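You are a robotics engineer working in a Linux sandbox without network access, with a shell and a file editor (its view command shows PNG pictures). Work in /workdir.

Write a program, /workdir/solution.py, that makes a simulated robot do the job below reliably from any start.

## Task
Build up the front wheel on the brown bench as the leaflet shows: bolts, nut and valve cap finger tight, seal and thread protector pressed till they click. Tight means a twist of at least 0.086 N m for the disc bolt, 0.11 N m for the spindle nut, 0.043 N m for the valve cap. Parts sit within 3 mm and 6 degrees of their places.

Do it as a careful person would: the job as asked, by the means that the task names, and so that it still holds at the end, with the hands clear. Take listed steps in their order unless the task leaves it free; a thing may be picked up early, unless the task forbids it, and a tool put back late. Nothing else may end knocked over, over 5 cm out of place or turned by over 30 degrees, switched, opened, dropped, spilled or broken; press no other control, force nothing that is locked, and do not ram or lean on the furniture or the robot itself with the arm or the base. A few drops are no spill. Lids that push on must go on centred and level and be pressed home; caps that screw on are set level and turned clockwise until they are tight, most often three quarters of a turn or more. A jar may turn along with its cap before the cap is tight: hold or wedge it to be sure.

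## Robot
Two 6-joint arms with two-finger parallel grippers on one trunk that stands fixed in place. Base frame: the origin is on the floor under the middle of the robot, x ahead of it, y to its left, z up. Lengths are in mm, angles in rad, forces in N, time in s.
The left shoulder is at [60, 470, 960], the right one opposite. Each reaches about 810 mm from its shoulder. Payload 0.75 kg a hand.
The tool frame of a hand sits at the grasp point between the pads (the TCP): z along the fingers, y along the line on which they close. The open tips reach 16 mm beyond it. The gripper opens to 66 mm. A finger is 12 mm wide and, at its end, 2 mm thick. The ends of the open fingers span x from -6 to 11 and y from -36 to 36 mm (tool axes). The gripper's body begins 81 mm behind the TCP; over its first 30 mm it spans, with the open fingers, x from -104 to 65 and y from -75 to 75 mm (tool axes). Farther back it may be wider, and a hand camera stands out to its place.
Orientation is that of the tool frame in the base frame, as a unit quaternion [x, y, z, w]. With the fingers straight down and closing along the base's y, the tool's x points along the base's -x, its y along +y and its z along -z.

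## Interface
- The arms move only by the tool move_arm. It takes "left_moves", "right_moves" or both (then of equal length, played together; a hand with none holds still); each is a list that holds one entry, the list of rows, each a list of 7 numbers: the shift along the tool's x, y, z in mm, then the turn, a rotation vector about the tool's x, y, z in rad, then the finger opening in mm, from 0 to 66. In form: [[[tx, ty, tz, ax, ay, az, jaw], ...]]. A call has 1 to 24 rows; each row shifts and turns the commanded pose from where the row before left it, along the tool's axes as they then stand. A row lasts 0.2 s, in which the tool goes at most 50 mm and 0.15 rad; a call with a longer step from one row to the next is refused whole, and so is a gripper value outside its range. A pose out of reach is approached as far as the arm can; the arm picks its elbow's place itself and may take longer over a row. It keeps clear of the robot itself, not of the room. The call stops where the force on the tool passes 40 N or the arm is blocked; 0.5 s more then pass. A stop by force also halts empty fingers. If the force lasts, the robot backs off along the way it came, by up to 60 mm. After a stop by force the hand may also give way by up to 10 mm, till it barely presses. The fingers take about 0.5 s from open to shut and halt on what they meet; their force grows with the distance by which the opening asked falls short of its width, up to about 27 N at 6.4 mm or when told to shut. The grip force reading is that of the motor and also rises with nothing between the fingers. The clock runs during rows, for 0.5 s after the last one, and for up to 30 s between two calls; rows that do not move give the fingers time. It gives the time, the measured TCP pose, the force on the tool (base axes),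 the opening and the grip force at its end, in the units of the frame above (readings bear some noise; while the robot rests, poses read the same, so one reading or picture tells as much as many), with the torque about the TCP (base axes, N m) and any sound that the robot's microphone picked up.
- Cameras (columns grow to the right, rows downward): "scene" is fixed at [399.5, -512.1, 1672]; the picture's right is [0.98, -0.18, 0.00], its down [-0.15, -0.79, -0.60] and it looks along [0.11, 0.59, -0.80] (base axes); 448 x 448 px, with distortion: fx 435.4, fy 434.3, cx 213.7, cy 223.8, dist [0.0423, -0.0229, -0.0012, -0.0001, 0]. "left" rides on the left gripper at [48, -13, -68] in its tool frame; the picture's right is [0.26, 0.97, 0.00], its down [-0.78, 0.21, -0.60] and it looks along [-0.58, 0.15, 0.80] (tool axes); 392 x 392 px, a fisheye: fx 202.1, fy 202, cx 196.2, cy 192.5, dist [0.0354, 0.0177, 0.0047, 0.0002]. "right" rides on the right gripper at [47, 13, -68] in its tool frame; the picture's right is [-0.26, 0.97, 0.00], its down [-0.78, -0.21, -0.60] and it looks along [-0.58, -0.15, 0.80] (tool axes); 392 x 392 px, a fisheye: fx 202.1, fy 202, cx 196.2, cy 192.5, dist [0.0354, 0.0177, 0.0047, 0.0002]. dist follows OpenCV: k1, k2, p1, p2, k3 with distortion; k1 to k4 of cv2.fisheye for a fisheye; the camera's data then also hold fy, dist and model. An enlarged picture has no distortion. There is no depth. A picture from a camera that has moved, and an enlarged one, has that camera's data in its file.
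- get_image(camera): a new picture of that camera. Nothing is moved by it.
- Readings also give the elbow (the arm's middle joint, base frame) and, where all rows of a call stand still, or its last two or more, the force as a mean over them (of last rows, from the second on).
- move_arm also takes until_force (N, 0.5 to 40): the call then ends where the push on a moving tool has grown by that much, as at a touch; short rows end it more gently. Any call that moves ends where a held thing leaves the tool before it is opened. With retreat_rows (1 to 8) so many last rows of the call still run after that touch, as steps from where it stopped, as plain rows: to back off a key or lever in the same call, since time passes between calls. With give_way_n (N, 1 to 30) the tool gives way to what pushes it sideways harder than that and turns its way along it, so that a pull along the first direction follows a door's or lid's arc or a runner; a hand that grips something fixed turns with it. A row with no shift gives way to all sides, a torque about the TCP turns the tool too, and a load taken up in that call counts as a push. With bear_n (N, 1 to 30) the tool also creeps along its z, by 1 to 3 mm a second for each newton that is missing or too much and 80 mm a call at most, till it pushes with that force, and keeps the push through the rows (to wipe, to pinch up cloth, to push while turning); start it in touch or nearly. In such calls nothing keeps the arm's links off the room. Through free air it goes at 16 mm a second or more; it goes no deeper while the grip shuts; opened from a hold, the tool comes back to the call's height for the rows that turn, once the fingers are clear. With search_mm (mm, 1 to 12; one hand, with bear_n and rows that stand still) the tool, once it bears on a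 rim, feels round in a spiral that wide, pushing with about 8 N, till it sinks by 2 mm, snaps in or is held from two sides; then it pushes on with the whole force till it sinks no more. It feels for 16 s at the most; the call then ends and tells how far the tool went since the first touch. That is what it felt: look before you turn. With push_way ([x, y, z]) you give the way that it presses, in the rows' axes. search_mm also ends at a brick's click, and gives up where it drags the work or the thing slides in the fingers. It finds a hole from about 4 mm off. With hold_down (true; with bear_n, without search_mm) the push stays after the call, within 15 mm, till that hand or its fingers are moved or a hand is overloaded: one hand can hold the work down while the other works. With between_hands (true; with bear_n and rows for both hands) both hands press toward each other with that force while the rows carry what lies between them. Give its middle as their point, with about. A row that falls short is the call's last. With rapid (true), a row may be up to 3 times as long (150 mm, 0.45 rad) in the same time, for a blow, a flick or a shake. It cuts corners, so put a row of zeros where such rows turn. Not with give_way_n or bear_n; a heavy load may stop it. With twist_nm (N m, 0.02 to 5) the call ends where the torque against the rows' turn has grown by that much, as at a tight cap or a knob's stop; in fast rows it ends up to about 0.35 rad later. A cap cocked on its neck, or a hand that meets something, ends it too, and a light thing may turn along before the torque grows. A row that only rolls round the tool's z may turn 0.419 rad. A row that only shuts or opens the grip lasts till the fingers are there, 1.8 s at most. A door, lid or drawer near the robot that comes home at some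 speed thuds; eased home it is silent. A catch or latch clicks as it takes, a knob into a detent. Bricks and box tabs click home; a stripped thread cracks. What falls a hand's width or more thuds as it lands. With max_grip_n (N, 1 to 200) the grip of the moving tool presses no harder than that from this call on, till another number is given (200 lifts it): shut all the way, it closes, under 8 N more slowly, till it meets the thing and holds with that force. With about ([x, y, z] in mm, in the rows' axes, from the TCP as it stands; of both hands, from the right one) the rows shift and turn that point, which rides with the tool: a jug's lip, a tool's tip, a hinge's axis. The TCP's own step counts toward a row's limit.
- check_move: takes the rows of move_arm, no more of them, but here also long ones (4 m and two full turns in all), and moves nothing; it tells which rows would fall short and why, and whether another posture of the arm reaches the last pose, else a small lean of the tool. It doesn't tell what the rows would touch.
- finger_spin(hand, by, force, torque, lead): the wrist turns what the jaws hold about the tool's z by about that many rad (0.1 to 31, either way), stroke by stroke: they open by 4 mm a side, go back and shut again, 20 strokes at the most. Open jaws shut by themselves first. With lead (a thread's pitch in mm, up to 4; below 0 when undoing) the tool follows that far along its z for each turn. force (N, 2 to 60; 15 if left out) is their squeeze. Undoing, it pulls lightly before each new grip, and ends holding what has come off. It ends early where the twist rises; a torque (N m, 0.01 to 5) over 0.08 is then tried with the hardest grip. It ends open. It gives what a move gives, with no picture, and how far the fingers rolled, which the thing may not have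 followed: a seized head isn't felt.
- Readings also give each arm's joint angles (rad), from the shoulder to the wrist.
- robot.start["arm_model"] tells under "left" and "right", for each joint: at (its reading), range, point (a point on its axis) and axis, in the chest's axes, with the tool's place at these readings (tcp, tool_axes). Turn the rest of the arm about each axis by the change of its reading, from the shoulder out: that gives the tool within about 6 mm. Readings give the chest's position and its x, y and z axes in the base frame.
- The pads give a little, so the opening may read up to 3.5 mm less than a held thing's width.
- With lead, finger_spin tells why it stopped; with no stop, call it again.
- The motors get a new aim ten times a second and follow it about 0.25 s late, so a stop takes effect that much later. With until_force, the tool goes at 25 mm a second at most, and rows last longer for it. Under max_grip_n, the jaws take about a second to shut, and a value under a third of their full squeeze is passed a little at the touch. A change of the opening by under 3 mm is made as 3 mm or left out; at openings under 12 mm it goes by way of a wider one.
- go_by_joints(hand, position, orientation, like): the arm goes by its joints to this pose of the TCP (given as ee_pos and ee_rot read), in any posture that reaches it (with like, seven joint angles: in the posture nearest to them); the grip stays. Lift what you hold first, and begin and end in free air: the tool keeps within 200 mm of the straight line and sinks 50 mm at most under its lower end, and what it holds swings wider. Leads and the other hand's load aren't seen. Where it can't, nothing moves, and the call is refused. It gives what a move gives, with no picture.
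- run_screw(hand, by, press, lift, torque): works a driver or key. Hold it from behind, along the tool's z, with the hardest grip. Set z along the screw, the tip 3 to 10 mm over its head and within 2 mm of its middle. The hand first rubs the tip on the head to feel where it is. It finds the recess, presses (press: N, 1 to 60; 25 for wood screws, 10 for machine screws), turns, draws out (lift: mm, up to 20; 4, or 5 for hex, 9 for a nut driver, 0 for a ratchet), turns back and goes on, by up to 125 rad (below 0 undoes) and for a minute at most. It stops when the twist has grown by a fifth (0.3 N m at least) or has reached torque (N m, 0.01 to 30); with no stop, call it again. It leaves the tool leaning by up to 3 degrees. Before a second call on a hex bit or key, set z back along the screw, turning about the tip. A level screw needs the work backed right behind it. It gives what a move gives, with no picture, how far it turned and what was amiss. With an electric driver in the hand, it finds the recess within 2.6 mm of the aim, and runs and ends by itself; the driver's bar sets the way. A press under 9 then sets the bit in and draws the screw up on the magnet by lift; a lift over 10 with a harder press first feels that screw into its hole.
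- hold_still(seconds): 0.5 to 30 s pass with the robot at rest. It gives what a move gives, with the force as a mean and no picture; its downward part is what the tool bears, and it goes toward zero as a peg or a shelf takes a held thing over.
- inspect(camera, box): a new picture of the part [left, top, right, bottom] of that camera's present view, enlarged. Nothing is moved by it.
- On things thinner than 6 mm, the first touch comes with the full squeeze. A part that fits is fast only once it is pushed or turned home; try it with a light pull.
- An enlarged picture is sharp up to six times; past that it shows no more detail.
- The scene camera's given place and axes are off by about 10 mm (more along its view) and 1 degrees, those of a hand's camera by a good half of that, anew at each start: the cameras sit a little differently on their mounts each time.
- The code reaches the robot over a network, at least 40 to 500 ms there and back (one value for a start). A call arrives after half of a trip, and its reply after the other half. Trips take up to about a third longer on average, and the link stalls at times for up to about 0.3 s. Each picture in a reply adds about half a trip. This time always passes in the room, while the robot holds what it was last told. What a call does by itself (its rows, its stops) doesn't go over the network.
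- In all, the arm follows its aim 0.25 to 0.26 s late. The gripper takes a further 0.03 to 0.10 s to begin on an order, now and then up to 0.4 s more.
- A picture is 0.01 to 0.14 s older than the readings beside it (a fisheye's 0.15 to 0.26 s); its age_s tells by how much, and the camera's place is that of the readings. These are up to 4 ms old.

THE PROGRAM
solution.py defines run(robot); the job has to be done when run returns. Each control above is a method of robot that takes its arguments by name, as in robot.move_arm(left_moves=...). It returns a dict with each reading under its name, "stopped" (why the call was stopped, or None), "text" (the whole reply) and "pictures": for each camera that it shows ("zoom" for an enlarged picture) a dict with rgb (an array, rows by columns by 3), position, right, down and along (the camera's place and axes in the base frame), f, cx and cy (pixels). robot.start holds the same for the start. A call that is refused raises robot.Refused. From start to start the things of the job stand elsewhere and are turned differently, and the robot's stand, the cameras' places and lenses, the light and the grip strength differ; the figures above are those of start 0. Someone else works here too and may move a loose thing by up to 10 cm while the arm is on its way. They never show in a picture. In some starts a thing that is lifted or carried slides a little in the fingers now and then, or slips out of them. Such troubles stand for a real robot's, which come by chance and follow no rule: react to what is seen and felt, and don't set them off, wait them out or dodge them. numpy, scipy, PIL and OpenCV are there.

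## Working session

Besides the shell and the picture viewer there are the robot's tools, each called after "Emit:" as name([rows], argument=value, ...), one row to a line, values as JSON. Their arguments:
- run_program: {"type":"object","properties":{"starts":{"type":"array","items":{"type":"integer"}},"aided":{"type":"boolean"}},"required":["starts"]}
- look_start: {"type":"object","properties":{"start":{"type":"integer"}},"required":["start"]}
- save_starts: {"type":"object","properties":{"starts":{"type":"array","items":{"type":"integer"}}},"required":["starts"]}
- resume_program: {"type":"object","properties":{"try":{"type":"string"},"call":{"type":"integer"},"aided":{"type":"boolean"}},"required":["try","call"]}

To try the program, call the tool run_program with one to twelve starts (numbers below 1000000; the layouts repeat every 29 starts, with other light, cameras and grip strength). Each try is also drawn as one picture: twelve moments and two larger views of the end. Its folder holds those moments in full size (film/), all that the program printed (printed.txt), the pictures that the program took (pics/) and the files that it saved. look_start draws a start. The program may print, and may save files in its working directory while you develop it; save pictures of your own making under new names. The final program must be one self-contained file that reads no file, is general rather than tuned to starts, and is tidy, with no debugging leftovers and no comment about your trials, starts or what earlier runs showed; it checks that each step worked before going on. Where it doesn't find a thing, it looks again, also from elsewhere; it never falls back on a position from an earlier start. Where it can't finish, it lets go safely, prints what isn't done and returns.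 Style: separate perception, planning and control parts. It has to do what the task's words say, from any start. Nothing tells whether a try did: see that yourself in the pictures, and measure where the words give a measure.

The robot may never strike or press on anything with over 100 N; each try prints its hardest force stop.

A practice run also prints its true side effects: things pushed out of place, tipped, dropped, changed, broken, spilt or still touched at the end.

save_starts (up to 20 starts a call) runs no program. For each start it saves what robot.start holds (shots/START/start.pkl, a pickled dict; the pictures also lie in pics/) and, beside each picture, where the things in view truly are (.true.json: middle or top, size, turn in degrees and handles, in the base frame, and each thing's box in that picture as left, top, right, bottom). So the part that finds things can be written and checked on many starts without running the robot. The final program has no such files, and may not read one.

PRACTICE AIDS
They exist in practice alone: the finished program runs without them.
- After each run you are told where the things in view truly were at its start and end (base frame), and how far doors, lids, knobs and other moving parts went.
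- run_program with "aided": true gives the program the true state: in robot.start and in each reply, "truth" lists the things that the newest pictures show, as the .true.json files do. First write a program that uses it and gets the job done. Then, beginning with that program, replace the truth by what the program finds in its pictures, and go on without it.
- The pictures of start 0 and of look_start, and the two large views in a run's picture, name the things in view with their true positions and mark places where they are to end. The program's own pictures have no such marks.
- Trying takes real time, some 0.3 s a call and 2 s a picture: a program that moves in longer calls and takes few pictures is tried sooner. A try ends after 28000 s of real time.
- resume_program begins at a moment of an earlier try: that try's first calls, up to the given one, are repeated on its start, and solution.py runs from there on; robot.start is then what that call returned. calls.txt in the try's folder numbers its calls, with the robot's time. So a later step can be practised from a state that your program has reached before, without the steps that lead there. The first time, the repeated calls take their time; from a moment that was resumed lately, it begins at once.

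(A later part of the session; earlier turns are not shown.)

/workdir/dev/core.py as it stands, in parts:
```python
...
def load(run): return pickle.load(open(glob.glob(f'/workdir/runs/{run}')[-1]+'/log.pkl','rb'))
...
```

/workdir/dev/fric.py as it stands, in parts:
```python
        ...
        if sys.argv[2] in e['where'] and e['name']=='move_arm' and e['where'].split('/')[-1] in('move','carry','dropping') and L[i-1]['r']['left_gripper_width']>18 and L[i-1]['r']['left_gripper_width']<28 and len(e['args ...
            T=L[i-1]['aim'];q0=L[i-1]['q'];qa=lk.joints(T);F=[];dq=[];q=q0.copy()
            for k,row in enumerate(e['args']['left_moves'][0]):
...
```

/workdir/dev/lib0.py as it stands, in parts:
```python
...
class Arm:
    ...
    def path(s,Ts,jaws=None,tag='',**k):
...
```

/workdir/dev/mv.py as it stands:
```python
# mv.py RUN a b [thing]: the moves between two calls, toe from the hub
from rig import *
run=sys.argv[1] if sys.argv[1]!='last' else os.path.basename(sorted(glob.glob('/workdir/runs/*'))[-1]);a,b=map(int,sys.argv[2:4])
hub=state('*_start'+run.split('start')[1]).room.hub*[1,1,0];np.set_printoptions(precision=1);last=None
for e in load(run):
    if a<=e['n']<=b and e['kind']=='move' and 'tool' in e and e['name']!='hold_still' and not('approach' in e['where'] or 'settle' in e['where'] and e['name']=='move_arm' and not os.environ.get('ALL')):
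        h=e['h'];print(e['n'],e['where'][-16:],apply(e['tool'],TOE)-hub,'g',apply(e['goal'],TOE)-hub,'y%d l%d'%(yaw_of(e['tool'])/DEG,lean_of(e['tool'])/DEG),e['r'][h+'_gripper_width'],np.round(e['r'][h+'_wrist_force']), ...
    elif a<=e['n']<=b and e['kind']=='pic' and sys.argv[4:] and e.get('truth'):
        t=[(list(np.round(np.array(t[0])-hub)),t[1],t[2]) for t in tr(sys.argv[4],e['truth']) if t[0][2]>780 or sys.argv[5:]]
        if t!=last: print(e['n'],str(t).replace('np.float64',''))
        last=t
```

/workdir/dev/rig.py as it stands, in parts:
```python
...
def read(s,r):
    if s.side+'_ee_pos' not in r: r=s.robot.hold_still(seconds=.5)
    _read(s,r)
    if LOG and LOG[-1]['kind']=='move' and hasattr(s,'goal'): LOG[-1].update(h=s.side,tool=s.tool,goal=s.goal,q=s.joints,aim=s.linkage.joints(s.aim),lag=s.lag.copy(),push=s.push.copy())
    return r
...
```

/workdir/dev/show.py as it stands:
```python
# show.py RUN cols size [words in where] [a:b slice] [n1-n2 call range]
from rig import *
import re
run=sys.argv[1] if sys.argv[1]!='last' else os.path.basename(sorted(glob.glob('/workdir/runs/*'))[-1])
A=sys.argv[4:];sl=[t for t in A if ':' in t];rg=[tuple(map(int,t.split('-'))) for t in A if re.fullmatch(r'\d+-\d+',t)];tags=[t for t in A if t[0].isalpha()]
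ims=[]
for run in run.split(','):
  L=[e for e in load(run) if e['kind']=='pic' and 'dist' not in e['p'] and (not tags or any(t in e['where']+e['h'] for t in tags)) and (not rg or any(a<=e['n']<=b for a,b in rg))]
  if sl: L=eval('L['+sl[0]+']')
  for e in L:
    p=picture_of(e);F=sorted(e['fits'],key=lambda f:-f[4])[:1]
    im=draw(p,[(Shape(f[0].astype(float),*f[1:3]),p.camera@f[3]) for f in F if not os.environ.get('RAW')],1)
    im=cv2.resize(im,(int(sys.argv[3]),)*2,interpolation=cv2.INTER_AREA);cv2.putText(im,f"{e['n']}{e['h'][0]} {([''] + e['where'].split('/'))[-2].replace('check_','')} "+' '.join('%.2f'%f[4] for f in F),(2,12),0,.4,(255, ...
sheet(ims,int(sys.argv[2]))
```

```bash
cd /workdir/dev; cat rig.py | cut -c1-220; cat main.py
```

```text
"""dev harness: logs calls, pictures and fits; checkpoints"""
from core import *
import core, zlib, io, traceback
LOG=[];KINDS={'tube':TUBE,'bearing':BEARING,'seal':SEAL,'bolt':BOLT,'collar':COLLAR,'washer':WASHER,'nut':NUT,'cap':CAP,'protector':PROTECTOR}
def start_no(): return int(''.join(ch for ch in os.getcwd().split('start')[-1].split('_')[0] if ch.isdigit()))
def where():
    f=sys._getframe(2);n=[]
    while f and f.f_code.co_name!='run': n.append(f.f_code.co_name);f=f.f_back
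    return '/'.join(x for x in n[::-1] if x not in('send','command','follow','approach','<lambda>','call','logged'))
class Proxy:
    def __init__(s,robot,n=0): s._r,s.n,s.start,s.Refused,s.t=robot,n,robot.start,robot.Refused,robot.start.get('time_s',0);Proxy.me=s
    def __getattr__(s,name):
        def call(**k):
            s.n+=1;w=where()
            if s.t>float(open('/workdir/dev/tmax').read()): raise RuntimeError('time cap')
            try: r=getattr(s._r,name)(**k)
            except s.Refused as e: LOG.append(dict(kind='refused',n=s.n,t=s.t,where=w,text=str(e)));say('refused',w[-40:],str(e)[:90]);raise
            s.t=r.get('time_s',s.t);s.truth=r.get('truth');s.reply=r
            if name in('inspect','get_image'):
                d=list(r['pictures'].values())[0];LOG.append(dict(kind='pic',n=s.n,t=s.t,where=w,h=k['camera'],id=id(d['rgb']),p={**d,'rgb':cv2.imencode('.jpg',d['rgb'],[cv2.IMWRITE_JPEG_QUALITY,92])[1]},truth=s.truth,fi
            else:
                LOG.append(dict(kind='move',n=s.n,t=s.t,where=w,name=name,args=k,r={a:b for a,b in r.items() if a not in('pictures','truth','text')}))
                if r['stopped'] or r.get('heard'): say('>>',w[-40:],str(r['stopped'])[:80],r.get('heard') or '')
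            return r
        return call
def say(*a,loud=False):
    t=f'[{Proxy.me.n} {Proxy.me.t:.0f}s] '+' '.join('%.2f'%x if isinstance(x,float) else str(x) for x in a)
    open('said.txt','a').write(t+'\n')
    if loud or a[0]=='CHECKPOINT': print(t)
core.say=say
def entry(picture): return next((e for e in LOG[::-1] if e.get('id')==id(picture.rgb)),None)
_ss=core.search_shape
def _search(picture,shape,*a,**k):
    f=_ss(picture,shape,*a,**k);e=entry(picture)
    if e is None: e=dict(kind='pic',n=Proxy.me.n,t=Proxy.me.t,where='check_fingers/x',h='x',p={**picture.data,'rgb':cv2.imencode('.png',picture.rgb)[1]},fits=[]) if hasattr(Proxy,'me') else {};LOG.append(e)
    if e: e['fits'].append((shape.edges.astype(np.float32),shape.walls,shape.solids,f.from_camera,f.support,f.in_view))
    return f
core.search_shape=search_shape=_search
_fh=core.fit_held
def _held(picture,shape,tool,hold):
    f=_fh(picture,shape,tool,hold);e=entry(picture)
    if e: e['fits'].append((shape.edges.astype(np.float32),shape.walls,shape.solids,f.from_camera,f.support,f.in_view));e.update(hold=hold)
    return f
core.fit_held=_held
_look=Eye.look
def logged(s,X,*a,**k):
    p=_look(s,X,*a,**k);entry(p).update(camera=p.camera,free=zlib.compress(np.packbits(p.free>.5).tobytes()),w=s.arm.width,tool=s.arm.tool,at=np.array(X));return p
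Eye.look=logged
_read=Arm.read
def read(s,r):
    if s.side+'_ee_pos' not in r: r=s.robot.hold_still(seconds=.5)
    _read(s,r)
    if LOG and LOG[-1]['kind']=='move' and hasattr(s,'goal'): LOG[-1].update(h=s.side,tool=s.tool,goal=s.goal,q=s.joints,aim=s.linkage.joints(s.aim),lag=s.lag.copy(),push=s.push.copy())
    return r
Arm.read=read
class P(pickle.Pickler):
    def persistent_id(s,o): return 'robot' if isinstance(o,Proxy) else o.name if isinstance(o,Kind) else None
class U(pickle.Unpickler):
    def persistent_load(s,i): return getattr(Proxy,'me',None) if i=='robot' else next(k for k in vars(core).values() if isinstance(k,Kind) and k.name==i)
def checkpoint(shop,name):
    shop.left.arm.wait();P(open(f'state_{Proxy.me.n}.pkl','wb')).dump(shop);say('CHECKPOINT',name)
def state(run,n='*'): return U(open(sorted(glob.glob(f'/workdir/runs/{run}/state_{n}.pkl'),key=os.path.getmtime)[-1],'rb')).load()
def restore(run,n): Proxy.me.n=n;return state(run,n)
def guarded(f):
    def run(robot):
        t0=time.process_time()
        try: f(Proxy(robot))
        except Exception: say(' < '.join(f'{f.name}:{f.lineno}' for f in traceback.extract_tb(sys.exc_info()[2])[:0:-1]),repr(sys.exc_info()[1]),loud=True)
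        pickle.dump(LOG,open('log.pkl','wb'));say('end; cpu',round(time.process_time()-t0))
    return run
def picture_of(e):
    p=Picture({**e['p'],'rgb':cv2.imdecode(e['p']['rgb'],1)})
    if 'camera' in e: p.camera=e['camera'];p.free=np.unpackbits(np.frombuffer(zlib.decompress(e['free']),np.uint8) if isinstance(e['free'],bytes) else e['free'])[:p.free.size].reshape(p.free.shape).astype(np.float32)
    if 'between_fingers' in e['where'] or 'check_held' in e['where']: p.screens=[FINGER_FACES@pose(np.diag([1,s,1]),[0,-e['w']/2,0])@inverse(e['tool'])@e['camera'] for s in(-1,1)]
    return p
def kind_of(name): return next((k for n,k in KINDS.items() if name.endswith(n)),None)
def true_parts(st): return [Part(kind_of(t['name']),pose(rot_z((t['yaw']+90)*DEG),[*t['centre'][:2],{BOLT:746,WASHER:754}.get(kind_of(t['name']),740)])) for n,t in things(st) if kind_of(t['name'])]
def things(st):
    from plan1 import things;return things(st%29)
def tr(name,truth=None): return [(t['centre'],t['yaw'],t['tilt'],t['foot_top_z']) for t in truth or Proxy.me.truth or [] if name in t['name']]
def scene(X,radius):
    sc=Picture(pickle.load(open(f'/workdir/shots/{start_no()%29}/start.pkl','rb'))['pictures']['scene']);X=np.array(X,float)
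    hw=max(sc.scale_at(X)*radius,20);uv=np.clip(sc.pixels(X),hw,448-hw);Proxy.me.inspect(camera='scene',box=[int(v) for v in (*(uv-hw),*(uv+hw))])
def true_room(st):
    room=Room();room.wheel=pose(at=[*HUBS[st%29],865.]);hub=room.hub;parts=true_parts(st)
    for p in parts: room.note(p)
    room.posts['hub']=[(*hub[:2],50,869),(*hub[:2],6,910),(hub[0]-171.4,hub[1]-15,4,877.2)]
    return room,hub,parts
def checkpoint(shop,name):
    shop.left.arm.wait();shop.stage=name;shop.t=Proxy.me.t;P(open(f'state_{Proxy.me.n}.pkl','wb')).dump(shop);say('cp',name);print(f'{name}@{Proxy.me.n}',end=' ')
def auto(robot):
    """the workshop of the checkpoint at which this try resumes, or a new one"""
    if robot.start['time_s']<1: shop=Workshop(robot);shop.stage=None;return shop
    for f in sorted(glob.glob(f'/workdir/runs/0[4-9]*_start{start_no()}/state_*.pkl')+glob.glob(f'/workdir/runs/[1-9]*_start{start_no()}/state_*.pkl'))[::-1]:
        shop=U(open(f,'rb')).load()
        if np.abs(shop.left.arm.posture-robot.start['left_joint angles']).max()<.01 and abs(getattr(shop,'t',0)-robot.start['time_s'])<.6:
            robot.n=int(f.split('_')[-1][:-4]);return shop
def stages(shop,steps):
    names=[None]+[n for n,_ in steps]
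    for n,f in steps[names.index(shop.stage):]:
        for k in range(3):
            try: f();break
            except Lost as e:
                say('TROUBLE',n,e,loud=True)
                if k==2: raise
                shop.recover(e)
        checkpoint(shop,n)
_say=say
def say(*a,loud=False):
    if a[0]=='TROUBLE':
        a=a+('@'+'<'.join(f.name for f in traceback.extract_tb(a[1].__traceback__)[:0:-1][:4]),);say.n=getattr(say,'n',0)+1
        pickle.dump(LOG,open('log.pkl','wb'))
        if say.n>int(open('/workdir/dev/maxtrouble').read()): _say(*a,loud=True);raise RuntimeError('dev stop')
    if a[0]=='height': a=a+([(t[3][0],t[1]) for t in tr(a[1].split()[-1]) if t[3][0]>780],)
    _say(*a,loud=loud)
core.say=say
import sys; sys.path.insert(0,'/workdir/dev')
from rig import *
OLD={'bearings':0,'survey':1,'tube':2,'bearing':3,'seal':4,'brought':4,'disc':5}
@guarded
def run(robot):
    shop=auto(robot);S=leaflet(shop)
    shop.mounted=getattr(shop,'mounted',[])
    k=-1 if shop.stage is None else OLD.get(shop.stage,shop.stage)
    for i,(n,f) in list(enumerate(S))[k+1:int(open("/workdir/dev/upto").read())+1]:
        t=carry_out(shop,f)
        if t: raise t
        checkpoint(shop,i)
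    shop.clear_hands();[h.park() for h in shop.hands];print('ALL DONE')
```

```bash
cd /workdir/dev; sed -i "s/T=L\[i-1\]\['aim'\];/T=lk.tool(L[i-1]['aim']);/" fric.py; python3 fric.py '06[23]' bring/shift
```

```text
30 583       [24 24 24 23 23 23 23 23 23] [ -3 -14  10  -2   5   0]
31 508       [38 38 38 38 37 37 37 37 37] [ -4 -10   5  -2   6  -2]
32 639       [25 25 25 25 25 18 18 17 15] [-6 -9  2 -5  9  3]
37 741       [23 23 22 22 22 22 22 22 22] [ -2 -15  10  -3   6   2]
39 573       [30 30 30 30 30 30 30 30 30] [-5 -9  3 -7  6  6]
39 649       [30 30 30 30 30 30 30 30 29] [-5 -9  3 -7  6  6]
40 627       [37 36 35 34 34 33 33 32 31] [ -2 -15  16  -1  -1  -1]
40 682       [26 26 26 26 22 19 17 15] [  0 -10   1  -9   6  12]
44 614       [29 29 28 28 21 19 18] [  0 -11   3  -4   7   8]
45 771       [26 26 26 22 21 20 19] [  0 -12   1  -4   7   9]
46 674       [25 25 25 25 25 25 25 25 25] [ -6 -11   3  -8   6   7]
50 547       [29 22 17 14 15 16 14] [  0 -10  -1  -1   9   4]
54 527       [21 19 17 16 16 16 16 15] [  0 -11  -1  -3  10   6]
55 566       [23 23 23 22 22 22 22 22 22] [ -2 -15   9  -3   6   2]
55 603       [21 19 17 16 15 15 16 15] [  0 -10  -1   0  11   2]
58 105 STOP6 [33 33 32 28 26 24 22] [  0 -10   1  -3   6   7]
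58 143       [32 32 32 28 26 23 21] [  0 -10   1  -3   6   7]
58 290       [16 16 16 22 33 40 40 41 40] [  2   1 -16  15  13 -16]
58 393       [15 16 16 16 16 16 16 16 17 18] [  3  -2 -12 -14   6  20]
59 107       [25 25 25 25 24 24 24 24 24] [ -2 -15  12  -1   3  -2]
59 152       [16 16 16 16 16 16 16 16 16] [ 4 -6 -9 -1 11 10]
60 107       [33 32 32 31 31 31 30 30 30] [ -3 -14  14  -1   3  -1]
60 161       [16 16 16 15 15 16 16 17 17] [  2  -1 -14   6  14  -7]
60 201       [16 16 16 16 16 16 16 16] [ 0 -6 -5 -2  9  7]
61 103       [25 25 25 25 25 24 24 24 24] [ -4 -13   9  -3   5   0]
61 147       [15 15 15 15 16 16 17 18 19] [  3  -2 -13   2  14   0]
61 183       [16 16 16 16 16 16 16 16] [ 0 -6 -4  3  8 -8]
62 102       [23 23 23 22 20 19 19 18] [  0 -12   1 -10   4  15]
62 136       [28 28 28 26 23 22 20 19] [  0 -10   1  -3   6   7]
62 174       [16 16 16 16 16 16 17 17] [  0  -8  -4   9   8 -13]
66 106       [22 22 22 22 22 22 22 22 22] [ -3 -15   9  -4   6   3]
66 146       [17 17 17 17 17 17 17] [  0 -13  -3   7  16  -9]
68 101 STOP6 [34 33 33 33 33 33 33 32 30] [-5 -9  3 -4  7  3]
68 139 STOP6 [33 32 32 31 31 31 31 30 30] [ -3 -14  13  -2   3   0]
68 175 STOP6 [32 32 31 31 31 30 30 30 30] [ -3 -14  13  -2   3   0]
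68 221       [31 31 31 31 30 30 30 29 29] [ -3 -14  12  -2   3   0]
68 273 STOP9 [17 17 17 17 17 17 17 18] [  0  -7  -6   8  11 -10]
68 327       [17 17 17 17 17 17 17] [  0  -7  -5   9  11 -10]
68 365 STOP8 [17 17 17 17 17 17 17] [  0  -7  -5   8  10 -10]
71 107       [24 24 24 23 20 19 19 18] [  0 -11   1  -5   7   9]
71 149       [26 26 26 22 21 20 19] [  0 -11   1   0  10  -1]
71 188       [16 16 16 16 16 16 16] [  0  -9  -3   6   6 -12]
74 101       [26 26 26 23 21 20 19] [  0 -12   1  -4   7   9]
74 140       [17 17 17 17 17 17 17] [  0 -12  -3  -2  15   2]
74 176       [16 16 16 16 16 16 16] [ 0 -8 -4 -9  8 13]
75 103       [26 26 26 26 26 25 25 25 25] [ -3 -14  11  -3   4   2]
75 143       [16 16 16 16 16 16 16 16] [ 0 -7 -3 -2 10  3]
75 237       [15 15 15 15 15 15 15 15 16] [  3  -4  -9 -15   1  22]
75 277 STOP5 [17 16 15 15 15 15 15 16] [  0  -8  -1  14   3 -16]
75 314 STOP8 [16 16 16 16 16 16 17 17] [ 0 -7 -3  0 10  1]
75 350 STOP5 [39 39 38 38 38 38 38 38] [  0 -10   4   4   2  -7]
75 389 STOP8 [16 16 16 16 16 16 17 17] [ 0 -7 -3  0 10  0]
79 100       [28 22 17 14 15 16 14] [  0 -10  -1  -1   9   4]
79 134       [17 17 17 17 17 17 17 17] [ 0 -7 -5  3 12 -4]
```

```bash
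cd /workdir/dev; python3 fric.py '063' set_down | awk '{ if (length($0)>175) print substr($0,1,175); else print }' | grep -v "^.\{0,75\}$" ; for s in 71 62 75; do echo == $s; grep -E "DROP|>>|TROUBLE|plan" ../runs/063_start$s/said.txt | cut -c1-140; done
```

```text
58 144       [14 16 16 16 16 16 16 16 16 16 16 16 16 16 16 26 34 33 33 32 32 32] [  0 -10  -9  -4  14  14]
58 291 STOP6 [15 17 17 17 17 17 17 17 18 18 18 18 18 18 19 51 53 48 45 43 41 39 38] [  0 -12  -4  11  14 -14]
58 394 STOP3 [15 15 16 16 16 17 17 17 17 17 17 17 17 17 17 13 40 39 38 37 37 36 36] [ -1 -14  -1 -12  10  17]
59 108       [16 16 16 16 16 16 16 16 16 16 16 16 16 16 16 24 24 24 24 24 24 23 23] [  0 -12 -10   0  22  -3]
59 153       [16 16 16 16 16 16 16 16 16 16 16 16 16 16 16 23 25 25 25 26 26 27 27] [  0 -13 -10  -2  21  10]
59 154       [28 28 29 27 27 27 28 27 24 21 19 18 16 15 17 24 26 26 30 30 31 31 31] [-19   0  -3 -24 -27 -77]
60 108       [15 16 16 16 16 16 16 16 16 16 16 16 16 16 16 32 31 30 30 29 29] [  0 -11  -9  -1  15  12]
60 162       [16 16 16 16 16 16 16 16 16 16 16 17 17 17 17 35 35 32 31 30 29 29 28] [  0  -9 -12   4  20  -8]
60 202       [16 16 16 16 16 16 34 33 32 32 32 20 18 33 33 33 34 34 35 35 36  8  8] [ -9  -2   1 -16 -37  50]
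61 104       [15 16 16 16 16 16 16 16 16 16 16 16 16 16 16  8 13 14 23 23 23] [  0 -14  -7  -1  17  12]
61 148       [14 16 16 16 16 16 16 16 16 16 17 17 17 17 17 39 38 38 38 37 37 37 36] [  0  -9 -12  -2  20  -4]
61 149       [36 35 35 34 34 34 33 33 33 33 33 33] [-21  -9  14 -22 -50 -44]
61 184       [16 16 16 16 16 17 17 34 34 34 34 25 13 34 34 35 35 36 37 39 40 43 10] [-27  -1   3   5 -62 -46]
62 103       [16 16 16 16 16 17 17 17 17 17 17 17 17 17 17 15 22 22 21] [  0 -17  -7 -15  13  24]
62 137       [15 15 16 16 16 16 16 16 16 16 16 16 16 16 16  9 28 28 27 26 26 26 25] [  0 -12  -8  -3  14  14]
62 138       [25 25 24 24 24 24 24 24 24 23 23 23 14 15 19 23] [ -8   1 -16 -25 -34  70]
62 175       [17 17 17 17 17 17 18 26 16 25 25 25 25 26 26 27 27 31 32 33 35 37 40] [-39   9 -13  52 -39 -98]
66 107       [17 17 17 17 17 17 17 17 17 17 17 17 17 17 17 10 21 20 18 15 14 14 20] [  0 -15 -10  -5  22  13]
66 147       [17 17 17 17 17 17 17 17 17 17 17 16 21 21 21 21 21 21 21 21 20 21 21] [-40  -1 -14  91  20 -96]
66 148       [21 22 22 22 23 23 24 24 24 25 25 26 27 27 28 29 31 34 35 37  7] [-14  18 -32 -14  -8  43]
68 222       [15 16 16 16 16 16 16 16 16 16 16 16 16 16 16 27 30 30 30 30 29 29 29] [  0 -11  -8  -9  13  17]
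68 328 STOP4 [17 17 17 17 17 17 21 31 31 32 32 32 33 34 34 35 37 40 43] [  0  -9 -10  10  17 -13]
71 108       [15 16 16 16 16 16 16 16 16 16 16 16 16 16 16  8 14 15 14 14 20 22 23] [  0 -15  -8  -5  16  17]
71 150       [15 16 16 16 16 16 16 16 16 16 16 16 16 16 16 19 14 13 12 17 28 28 28] [  0 -12  -8  -1  20  -3]
71 151       [27 27 27 27 27 27 27 27 27 27 25 16 14 16 27 28 28 28 29 29 30] [-30  19 -11  10 -49 -67]
71 189       [16 16 16 16 16 16 16 29 30 31 30 31 30 30 31 31 32 32 33 35 36  8  8] [-25  -5   3   9 -62 -68]
74 102       [15 16 16 16 16 16 16 16 16 16 16 16 16 16 16  9 26 26 26 26 26 26 19] [  0 -13  -8  -4  15  15]
74 141       [17 17 17 17 17 17 17 17 17 17 23 23 23 23 24 24 24 25 25 25 24 24 25] [-32  15 -28  80  56 -71]
74 177       [16 17 17 17 17 17 17 31 31 32 32 32 33 33 34 35 36 37 39  9  9] [ -6   9 -14 -14 -48  39]
75 104       [15 16 16 16 16 16 16 16 16 16 16 16 16 16 16 25 25 25 25 25 23 14 14] [  0 -13  -8  -7  14  17]
75 144       [16 16 16 17 17 17 17 17 17 17 33 33 34 34 34 35 35 36 36 36 34 33 32] [-21 -55  62  15 -55  21]
75 238 STOP3 [32 32 30 15 16 16 16 16 16 16 16 16 16 16 16 15 15 33 32 32 31 30 30] [ -1 -17   7 -18   4  23]
75 240 STOP6 [32 32 31 28 26 24 22 20 18 15 16 16 16 16 16 16 16 16 16 16 16 16 16] [  0 -11   2 -11   3  14]
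75 242       [31 30 29 28 27 26 25 24 23 22 21 20 19 18 17 16 15 15 16 16 16 16 16] [ 0 -7  0 -8  3 10]
75 243       [16 15 15 16 16 16 16 16 16 16 16 16 16 16 16 16 16 16 16 16 32 31 31] [ 0 -5 -3 -7  5 10]
75 244       [31 31 31 31 30 30 30 30 30 29 29 29 29 29 28 28 28 28 28 28 28 27 25] [ -7  -4   6  -3 -13  12]
79 101       [16 16 16 16 16 16 16 16 16 16 16 16 16 16 17 18 33 32 31 31 30 30 29] [  0  -8 -12   0  19   7]
79 135       [17 17 17 17 17 17 25 25 22 26 27 27 27 28 28 29 29 30 31 32 33 34 36] [-30  10 -18  13  18  25]
== 71
[96 146s] plan (158, -1, 35, 0, 15, 2, 3.1, 1.09)
[109 169s] >> carry_out/fit/bring/set_down/dropping stopped in row 1 (left hand): the held thing left the tool; the commanded pose i 
[113 173s] DROP 300 0.00 stopped in row 1 (left hand): 
[113 173s] TROUBLE the brake disc isn't in the fingers @check_grip<carry<dropping<set_down
[140 206s] plan (158, 1, 35, 0, 3, 10, 3.0, 1.17)
[151 234s] >> carry_out/fit/bring/set_down/dropping stopped in row 19 (left hand): the held thing left the tool; the commanded pose  
[155 239s] DROP 70 0.00 stopped in row 19 (left hand):
[155 239s] TROUBLE the brake disc isn't in the fingers @check_grip<carry<dropping<set_down
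[175 258s] plan (248, 1, 35, 0, 3, 10, 3.0, 1.17)
== 62
[93 150s] plan (158, -1, 35, 0, 11, 4, 3.2, 1.19)
[104 171s] >> carry_out/fit/bring/set_down/dropping None thud
[106 173s] DROP 420 24.40 None
[106 173s] TROUBLE the brake disc isn't in the fingers @check_grip<carry<dropping<set_down
[127 199s] plan (68, 1, 35, 0, 11, 4, 3.5, 1.19)
[138 228s] >> carry_out/fit/bring/set_down/dropping stopped in row 17 (left hand): the held thing left the tool; the commanded pose  
[142 232s] DROP 200 0.00 stopped in row 17 (left hand):
[142 232s] TROUBLE the brake disc isn't in the fingers @check_grip<carry<dropping<set_down
[165 261s] plan (292, 1, 30, 5, 3, 10, 2.3, 1.14)
== 75
[94 151s] plan (158, -1, 35, 15, 3, 6, 3.0, 0.99)
[108 179s] DROP 280 24.60 None
[108 179s] TROUBLE the brake disc isn't in the fingers @check_grip<carry<dropping<set_down
[128 204s] plan (338, 1, 35, 15, 3, 6, 3.0, 1.02)
[144 235s] >> carry_out/fit/bring/set_down/dropping stopped in row 23 (left hand): the held thing left the tool; the commanded pose  
[148 242s] DROP 90 0.00 stopped in row 23 (left hand):
[148 242s] TROUBLE the brake disc isn't in the fingers @check_grip<carry<dropping<set_down
[204 351s] plan (338, 1, 40, 10, 3, 6, 10.3, 1.01)
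[238 395s] >> ry_out/fit/bring/set_down/dropping/carry stopped in row 3 (left hand): the force on the tool passed its limit at 40 N (th 
[240 398s] >> ry_out/fit/bring/set_down/dropping/carry stopped in row 6 (left hand): the force on the tool passed its limit at 40 N (th 
[244 415s] >> ry_out/fit/bring/set_down/dropping/carry stopped in row 17 (left hand): the held thing left the tool; the commanded pose  
[245 416s] TROUBLE the brake disc isn't in the fingers @check_grip<carry<dropping<set_down
[266 443s] plan (338, 1, 35, 15, 3, 6, 2.5, 1.02)
[277 462s] >> carry_out/fit/bring/shift/move stopped in row 5 (left hand): the force on the tool passed its limit at 40 N (th 
[283 471s] TROUBLE something holds the brake disc down @bring<fit
[303 497s] plan (158, -1, 35, 10, 3, 6, 2.2, 0.89)
[314 517s] >> carry_out/fit/bring/shift/move stopped in row 8 (left hand): the force on the tool passed its limit at 40 N (th 
[320 527s] TROUBLE something holds the brake disc down @bring<fit
[341 554s] plan (68, -1, 35, 15, 3, 6, 3.4, 0.99)
[350 572s] >> carry_out/fit/bring/shift/move stopped in row 5 (left hand): the force on the tool passed its limit at 40 N (th 
[356 583s] TROUBLE something holds the brake disc down @bring<fit
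[376 609s] plan (158, -1, 35, 15, 3, 6, 4.2, 0.99)
[389 630s] >> carry_out/fit/bring/shift/move stopped in row 8 (left hand): the force on the tool passed its limit at 40 N (th 
[395 642s] TROUBLE something holds the brake disc down @bring<fit
```

```bash
cd /workdir/dev; python3 - <<'EOF'
from rig import *
import glob
for run in sorted(glob.glob('/workdir/runs/06[0123]_start*')):
    run=os.path.basename(run)
    try: L=[e for e in load(run) if e['kind']=='move' and 'h' in e]
    except Exception as e:
        s=open(f'/workdir/runs/{run}/said.txt').read().split('\n')
        print(run,'nolog',[l.split('TROUBLE the ')[1][:22] for l in s if 'TROUBLE the' in l and ('fingers' in l)]);continue
    g=[e['r']['left_grip_force'] for e in L if e['where'].endswith('bring/take/grip') and 'fit/bring' in e['where'] and e['r']['left_gripper_width']>18]
    out=[]
    for e in L:
        s=e['r']['stopped']
        if s and 'left the tool' in s and e['r'][e['h']+'_gripper_width']<3 : out.append('/'.join(e['where'].split('/')[1:2]+e['where'].split('/')[-2:])[:28])
    print(run,np.round(g,1),out)
EOF
```

```text
060_start1 [] []
060_start11 [] []
060_start13 [] ['fit/set_down/travel']
060_start15 [] []
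060_start17 [] []
060_start2 [] []
060_start21 [] []
060_start26 [] []
060_start29 [] []
060_start3 [] []
060_start5 [] ['fit_bearing/ferry/take', 'fit_bolt/glance_ahead/travel']
060_start9 [] ['slip_on/ferry/take', 'fit_nut/put/travel']
061_start10 [] []
061_start12 [] []
061_start13 [] []
061_start14 [] []
061_start16 [] []
061_start17 [] []
061_start18 [] []
061_start20 [] []
061_start23 [] []
061_start25 [] []
061_start4 [] []
061_start7 [] []
062_start30 [33.] []
062_start31 [33.1] []
062_start32 [30.] []
062_start37 [31.4] []
062_start39 [33.2 33.8] []
062_start40 [33.1 32.9] ['fit/set_down/travel']
062_start44 [33.3] []
062_start45 [30.] []
062_start46 [31.1] ['fit/set_down/travel']
062_start50 [27.4] []
062_start54 [29.7] []
062_start55 [27.9 28.1] ['fit/shift/move']
063_start58 [32.7 32.9 32.4 33.3] []
063_start59 [32.3 33.1] []
063_start60 [29.3 28.9 28.8] []
063_start61 [33.  33.2 32.9] []
063_start62 [33.2 32.9 32.7] ['fit/set_down/dropping']
063_start66 [31.7 32. ] []
063_start67 [] []
063_start68 [33.3 32.8 33.3 32.9 32.6 32.9 33. ] []
063_start71 [33.6 33.  33.8] ['fit/set_down/dropping', 'fit/set_down/dropping']
063_start74 [32.9 32.9 33.1] []
063_start75 [33.  33.2 33.1 33.1 33.2 33.1 32.8] ['fit/set_down/dropping', 'fit/dropping/carry']
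063_start79 [32.9 32.8] []
```

```bash
cd /workdir; sed -n '1,60p' src/f_plan.py; sed -n '/^class Room/,/^class Grasp/p' src/f_plan.py; cat dev/disclog.py | cut -c1-260
```

```text
# =====================================================================================
# Planning: postures and routes that keep clear of the room
# =====================================================================================

JOINT_LOW = np.array([-3.0, -1.7, 0.33, -2.3, 0.2, -2.9])
JOINT_HIGH = np.array([3.0, 1.19, 2.9, 2.3, 2.1, 2.9])
LEANS = np.array([10, 0, 20, 30, 40, 50]) * DEG
ROOMY = 18.0    # more clearance than this makes a grip no better
FINGER_POINTS = 132     # so many of the hand's points, the first ones, are on the fingers


@lru_cache(maxsize=64)
def hand_points(opening, lens_y=0):
    """Points on the hand's skin, in the tool's frame."""
    depths = np.array([16, 8, 0, -8, -16, -24, -32, -40, -48, -60, -73])
    back, front, inner, outer = (np.interp(depths, [-73, -48, -33, 16], sizes) for sizes in (
        [-21, -28, -22, -5], [21, 30, 25, 10.7], [0, 7, 5.5, 0], [28, 28, 24, 3]))
    points = [np.c_[x, side * (opening / 2 + y), depths]
              for x, y, side in product((back, (back + front) / 2, front), (inner, outer), (-1, 1))]
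    blocks = [((-20, 20), range(-75, 76, 15), (-78, -100)),             # rail
              ((44, 66), (lens_y - 13, lens_y + 13), (-72, -95)),       # camera
              ((-38, 32), (-20, 20), (-88, -130)),                      # body
              ((-112, -85, -60), (-23, 0, 23), (-96, -140)),            # bracket
              ((-37, 22), (-37, 0, 37), (-135, -165, -200))]            # wrist
    return np.vstack(points + [list(product(*block)) for block in blocks])


def finger_gap(tool, opening, points):
    """The least distance of these points from the two wedge-shaped fingers."""
    x, y, z = apply(inverse(tool), points).T
    back, out = 16 - z, np.abs(y) - opening / 2
    return np.max([-back, 0.94 * (-2 - 0.364 * back - x), 0.94 * (x - 8.6 - 0.37 * back),
                   0.11 * back - out, 0.95 * (out - 2 - 0.33 * back)], 0).min()


def post_points(at, radius, low, high, rings=9):
    """Points on the wall of an upright post."""
    rim = radius * level(np.arange(16) * np.pi / 8) + [at[0], at[1], 0]
    return np.vstack([rim + z * UP for z in np.linspace(low, high, rings)])


def box_gap(points, low, high):
    out = np.maximum(np.array(low) - points, points - np.array(high))
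    return length(np.maximum(out, 0)) + np.minimum(out.max(-1), 0)


def post_gap(points, x, y, radius, top):
    out, over = np.hypot(points[..., 0] - x, points[..., 1] - y) - radius, points[..., 2] - top
    return np.hypot(np.maximum(out, 0), np.maximum(over, 0)) + np.minimum(np.maximum(out, over), 0)


def rack_posts(bolts):
    """Posts that fill the rack with these bolts in it; its empty holes may be at either end."""
    first, last = max(product(bolts, bolts), key=lambda pair: length(pair[0] - pair[1]))
    rack = pose(rot_z(heading(last - first)), first)
    return [(*apply(rack, [x, y, 0])[:2], 10, BENCH + 20)
            for x, y in product(np.linspace(length(last - first) - 130, 130, 12), (-9, 9))]


def hand_pose(place, yaw, lean, point=TOE):
class Room:
    """What the arms have to keep clear of. Loose things are lists of upright posts."""

    def __init__(self):
        self.wheel = None
        self.posts = {}

    @property
    def hub(self):
        return self.wheel[:3, 3]

    def note(self, part):
        radius = 0.55 * part.kind.width
        self.posts[part] = [(*part.place[:2], radius, part.top[2])]
        if part.lying:
            self.posts[part] = [(x, y, radius, z + radius)
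                                for x, y, z in np.linspace(part.place, part.top, 9)[1::2]]

    def forget(self, place):
        """Drops the parts that were noted at this place."""
        self.posts = {thing: posts for thing, posts in self.posts.items()
                      if not (isinstance(thing, Part) and length(thing.middle - place) < 15)}

    def small_posts(self):
        return [post for thing, posts in self.posts.items() if not isinstance(thing, str)
                for post in posts]

    def note_disc(self, disc):
        self.posts["disc"] = [(*disc[:2, 3], 110, disc[2, 3] + 110 * np.sin(tilt_of(disc)))]

    def note_wheel(self, wheel):
        self.wheel = wheel
        x, y, _ = self.hub
        self.posts["hub"] = [(x, y, 50, SPIGOT + 10), (x, y, 6, SPINDLE_TOP + 6), (x, y, 110, SPIGOT)]
        x, y, z = apply(wheel, VALVE)
        self.posts["valve"] = [(x, y, 6, z + 6)]

    def gap(self, points, ignore=()):
        """Distance from each point to the nearest obstacle."""
        gaps = [box_gap(points, (-900, -612, 0), (181, 612, 836))]
        if "bench" not in ignore:
            gaps.append(points[..., 2] - BENCH)
        if self.wheel is None:
            return np.minimum(gaps[0], box_gap(points, (250, -900, 0), (2000, 900, SPINDLE_TOP)))
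        own = points - [self.hub[0], self.hub[1], 0]
        radius = length(own[..., :2])
        if "spokes" not in ignore:
            gaps.append(post_gap(own, 0, 0, 215, 838))
        gaps += [np.hypot(radius - 246, own[..., 2] - 815) - 35,                # tyre
                 box_gap(np.abs(own), (0, 152, 0), (226, 225, 775)),            # wheel stand
                 box_gap(own, (143, -2000, 0), (900, 2000, 902)),               # shelf
                 box_gap(own, (150, -330, 0), (900, 330, 1200)),                # leaflet
                 box_gap(own, (-2000, 565, 0), (900, 2000, 2000)),              # wall
                 box_gap(own, (-340, -2000, 0), (900, -560, 765))]              # the next bench
        posts = [post for thing, posts in self.posts.items() if thing not in ignore for post in posts]
        if posts:
            gaps.append(post_gap(points[..., None, :], *np.transpose(posts)).min(-1))
        return np.min(gaps, 0)

    def is_free(self, spot):
        return self.gap(spot + 3 * UP, ["bench"]) > 35


@dataclass(order=True)
class Grasp:
from rig import *
np.set_printoptions(precision=1,suppress=True)
for r in sorted(sum((glob.glob(f'/workdir/runs/{b}_*') for b in sys.argv[1].split(',')),[])):
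    out=''
    for e in load(os.path.basename(r)):
        w=e['where']
        if e['kind']=='move' and 'tool' in e and 'fit/bring' in w and e['name']=='move_arm':
            W=e['r']['left_gripper_width'];st=(e['r']['stopped'] or '');st=('F' if 'force' in st else 'L' if st else '')+(st.split()[3] if 'row' in st else '')
            if w.endswith('take/grip'): out+=f"\n {r[-11:]} {e['n']} l{lean_of(e['tool'])/DEG:.0f} grip {W} miss {apply(e['tool'],DISC_PAD)-apply(e['goal'],DISC_PAD)} fz {e['r']['left_wrist_force'][2]:.0f}"
            elif w.endswith('bring/shift/move'): out+=f" lift {W}{st}"
            elif w.endswith('set_down/travel'): out+=f" |{W} z{e['tool'][2,3]:.0f} e{e['q'][2]:.2f}{st}"
    print(out[1:330])
```

```bash
cd /workdir; grep -n "DISC_PAD =\|DISC_ROLL =\|^TOE\|^PAD" src/*.py; cd dev; python3 show.py 063_start68 3 420 "" 255-366 | tail -3; python3 mv.py 063_start68 268 278; python3 mv.py 063_start68 360 366
```

```text
src/b_parts.py:13:TOE = np.array([10.7, 0.0, 17.3])     # between those of their corners that a lean brings lowest
src/b_parts.py:15:PAD = np.array([4.4, 0.0, 11.0])      # where the axis of a held part passes
src/f_plan.py:514:DISC_PAD = np.array([3.4, 0.0, 6.0])     # the point of the hand that holds the disc's inner ring
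src/f_plan.py:515:DISC_ROLL = 25 * DEG
269 ring/take/settle [-38.5 179.4 844.6] g [-38.7 182.8 843.7] y7 l29 31.6 [-18.  -2.  10.]  
271 ring/take/settle [-39.9 179.2 844.5] g [-38.7 182.8 843.7] y6 l30 31.9 [-16.  -2.  13.]  
272 /bring/take/grip [-38.  182.3 841.6] g [-38.7 182.8 843.7] y7 l29 21.1 [-10.  -1.   9.]  
273 bring/shift/move [-44.9 181.7 849.2] g [-38.7 182.8 883.7] y9 l26 20.5 [ 1. -1. -0.] stopped in row 9 (left hand): the force on the too 
274 /shift/move/rest [-44.6 181.8 849.3] g [-44.9 181.7 849.2] y9 l26 20.5 [ 4.  0. -8.]  
275 ring/let_go/move [-38.3 181.8 846.6] g [-38.7 182.8 843.7] y7 l30 20.5 [1. 0. 0.]  
276 ring/let_go/move [-37.9 183.6 845.8] g [-38.7 182.8 843.7] y8 l29 20.1 [5. 1. 6.]  
277 ring/let_go/grip [-38.1 180.  845.3] g [-38.7 182.8 843.7] y7 l30 31.3 [ 4. -0.  4.]  
278 ring/let_go/move [-53.3 189.2 863.1] g [-52.3 190.2 863.3] y7 l29 31.3 [15. -1. -6.]  
360 ring/take/settle [-41.2 122.2 857.3] g [-40.8 121.4 857.3] y-8 l34 32.9 [-13.   2.   3.]  
363 ring/take/settle [-28.5 112.9 839. ] g [-28.5 112.  838.9] y-8 l34 32.9 [-13.   2.   3.]  
364 /bring/take/grip [-26.9 112.3 839.3] g [-28.5 112.  838.9] y-8 l34 24.2 [-7.  1.  4.]  
365 bring/shift/move [-34.6 113.5 840.5] g [-28.5 112.  878.9] y-6 l30 23.2 [ 2. -0. -0.] stopped in row 8 (left hand): the force on the too 
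366 /shift/move/rest [-34.4 113.6 840.5] g [-34.6 113.5 840.5] y-6 l30 23.2 [ 5. -0. -7.]  Traceback (most recent call last):
  File "/workdir/dev/show.py", line 5, in <module>
    A=sys.argv[4:];sl=[t for t in A if ':' in t];rg=[tuple(map(int,t.split('-'))) for t in A if re.fullmatch(r'\d+-\d+',t)];tags=[t for t in A if t[0].isalpha()]
                                                                                                                                                  ~^^^
IndexError: string index out of range
```

View /tmp/m.png

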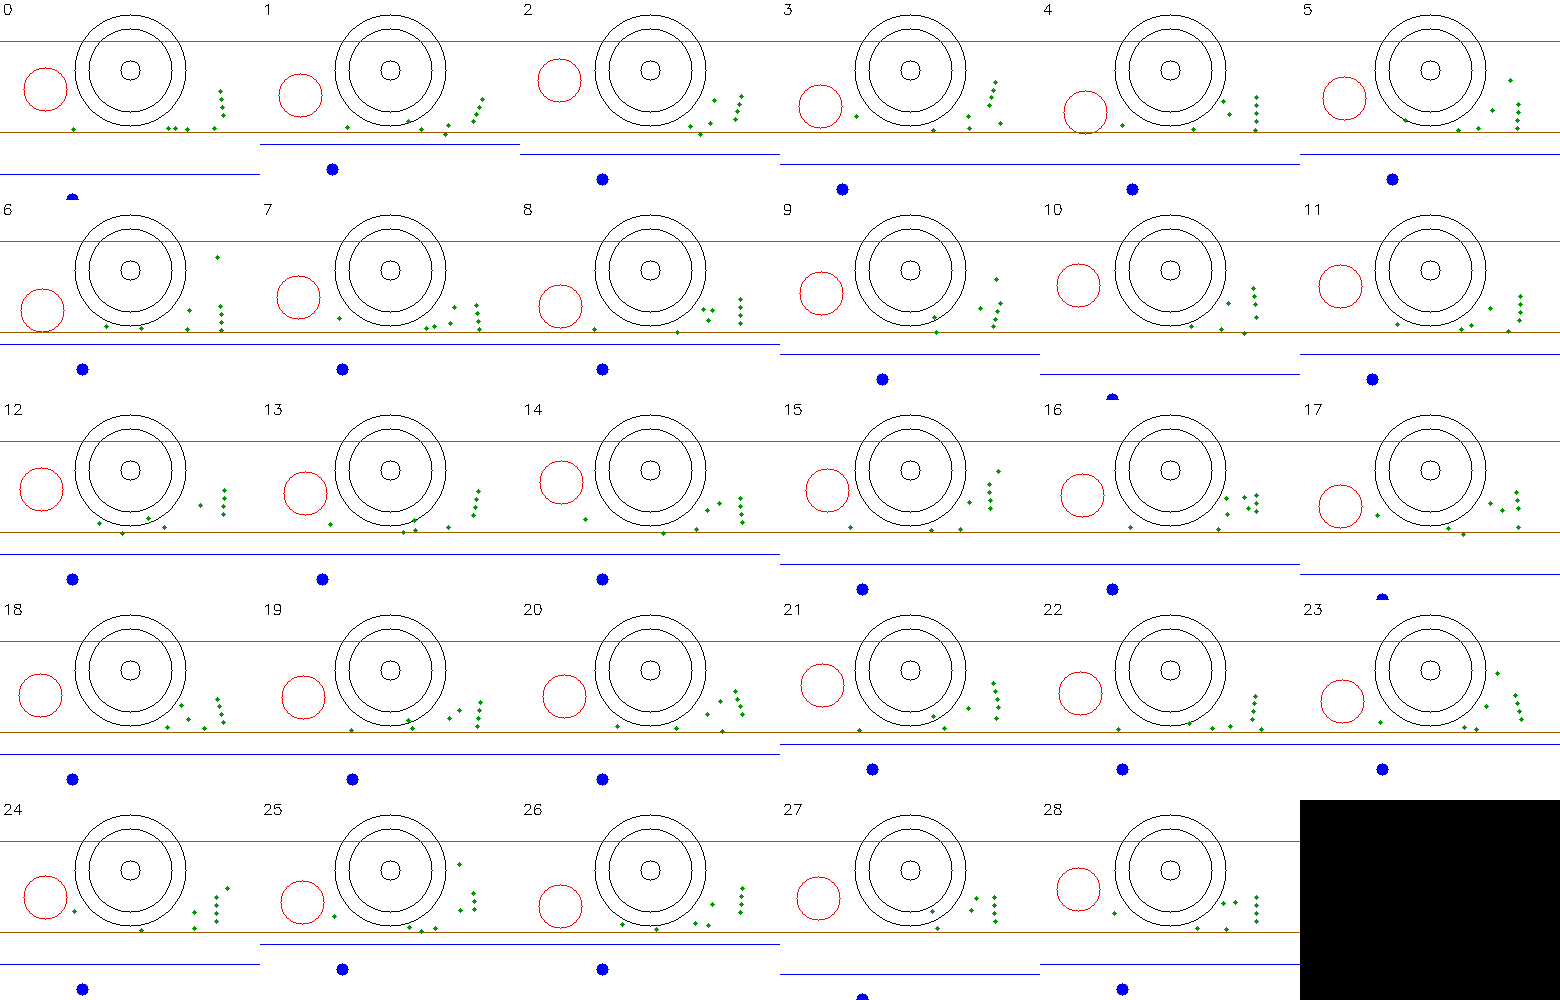

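```bash
cd /workdir/dev; python3 show.py 063_start68 2 400 check_disc 250-366 | tail -3; cp /tmp/m.png /tmp/a.png; python3 show.py 063_start75 4 400 check_disc 266-390 | tail -3; python3 - <<'EOF'
from PIL import Image
a=Image.open('/tmp/a.png');b=Image.open('/tmp/m.png');print(a.size,b.size)
m=Image.new('RGB',(1600,800));m.paste(a.crop((0,0,800,400)),(0,0));m.paste(a.crop((0,400,800,800)),(800,0));m.paste(b,(0,400));m.save('/tmp/m.png')
EOF
```

```text
(800, 2000) (1600, 2000)
```

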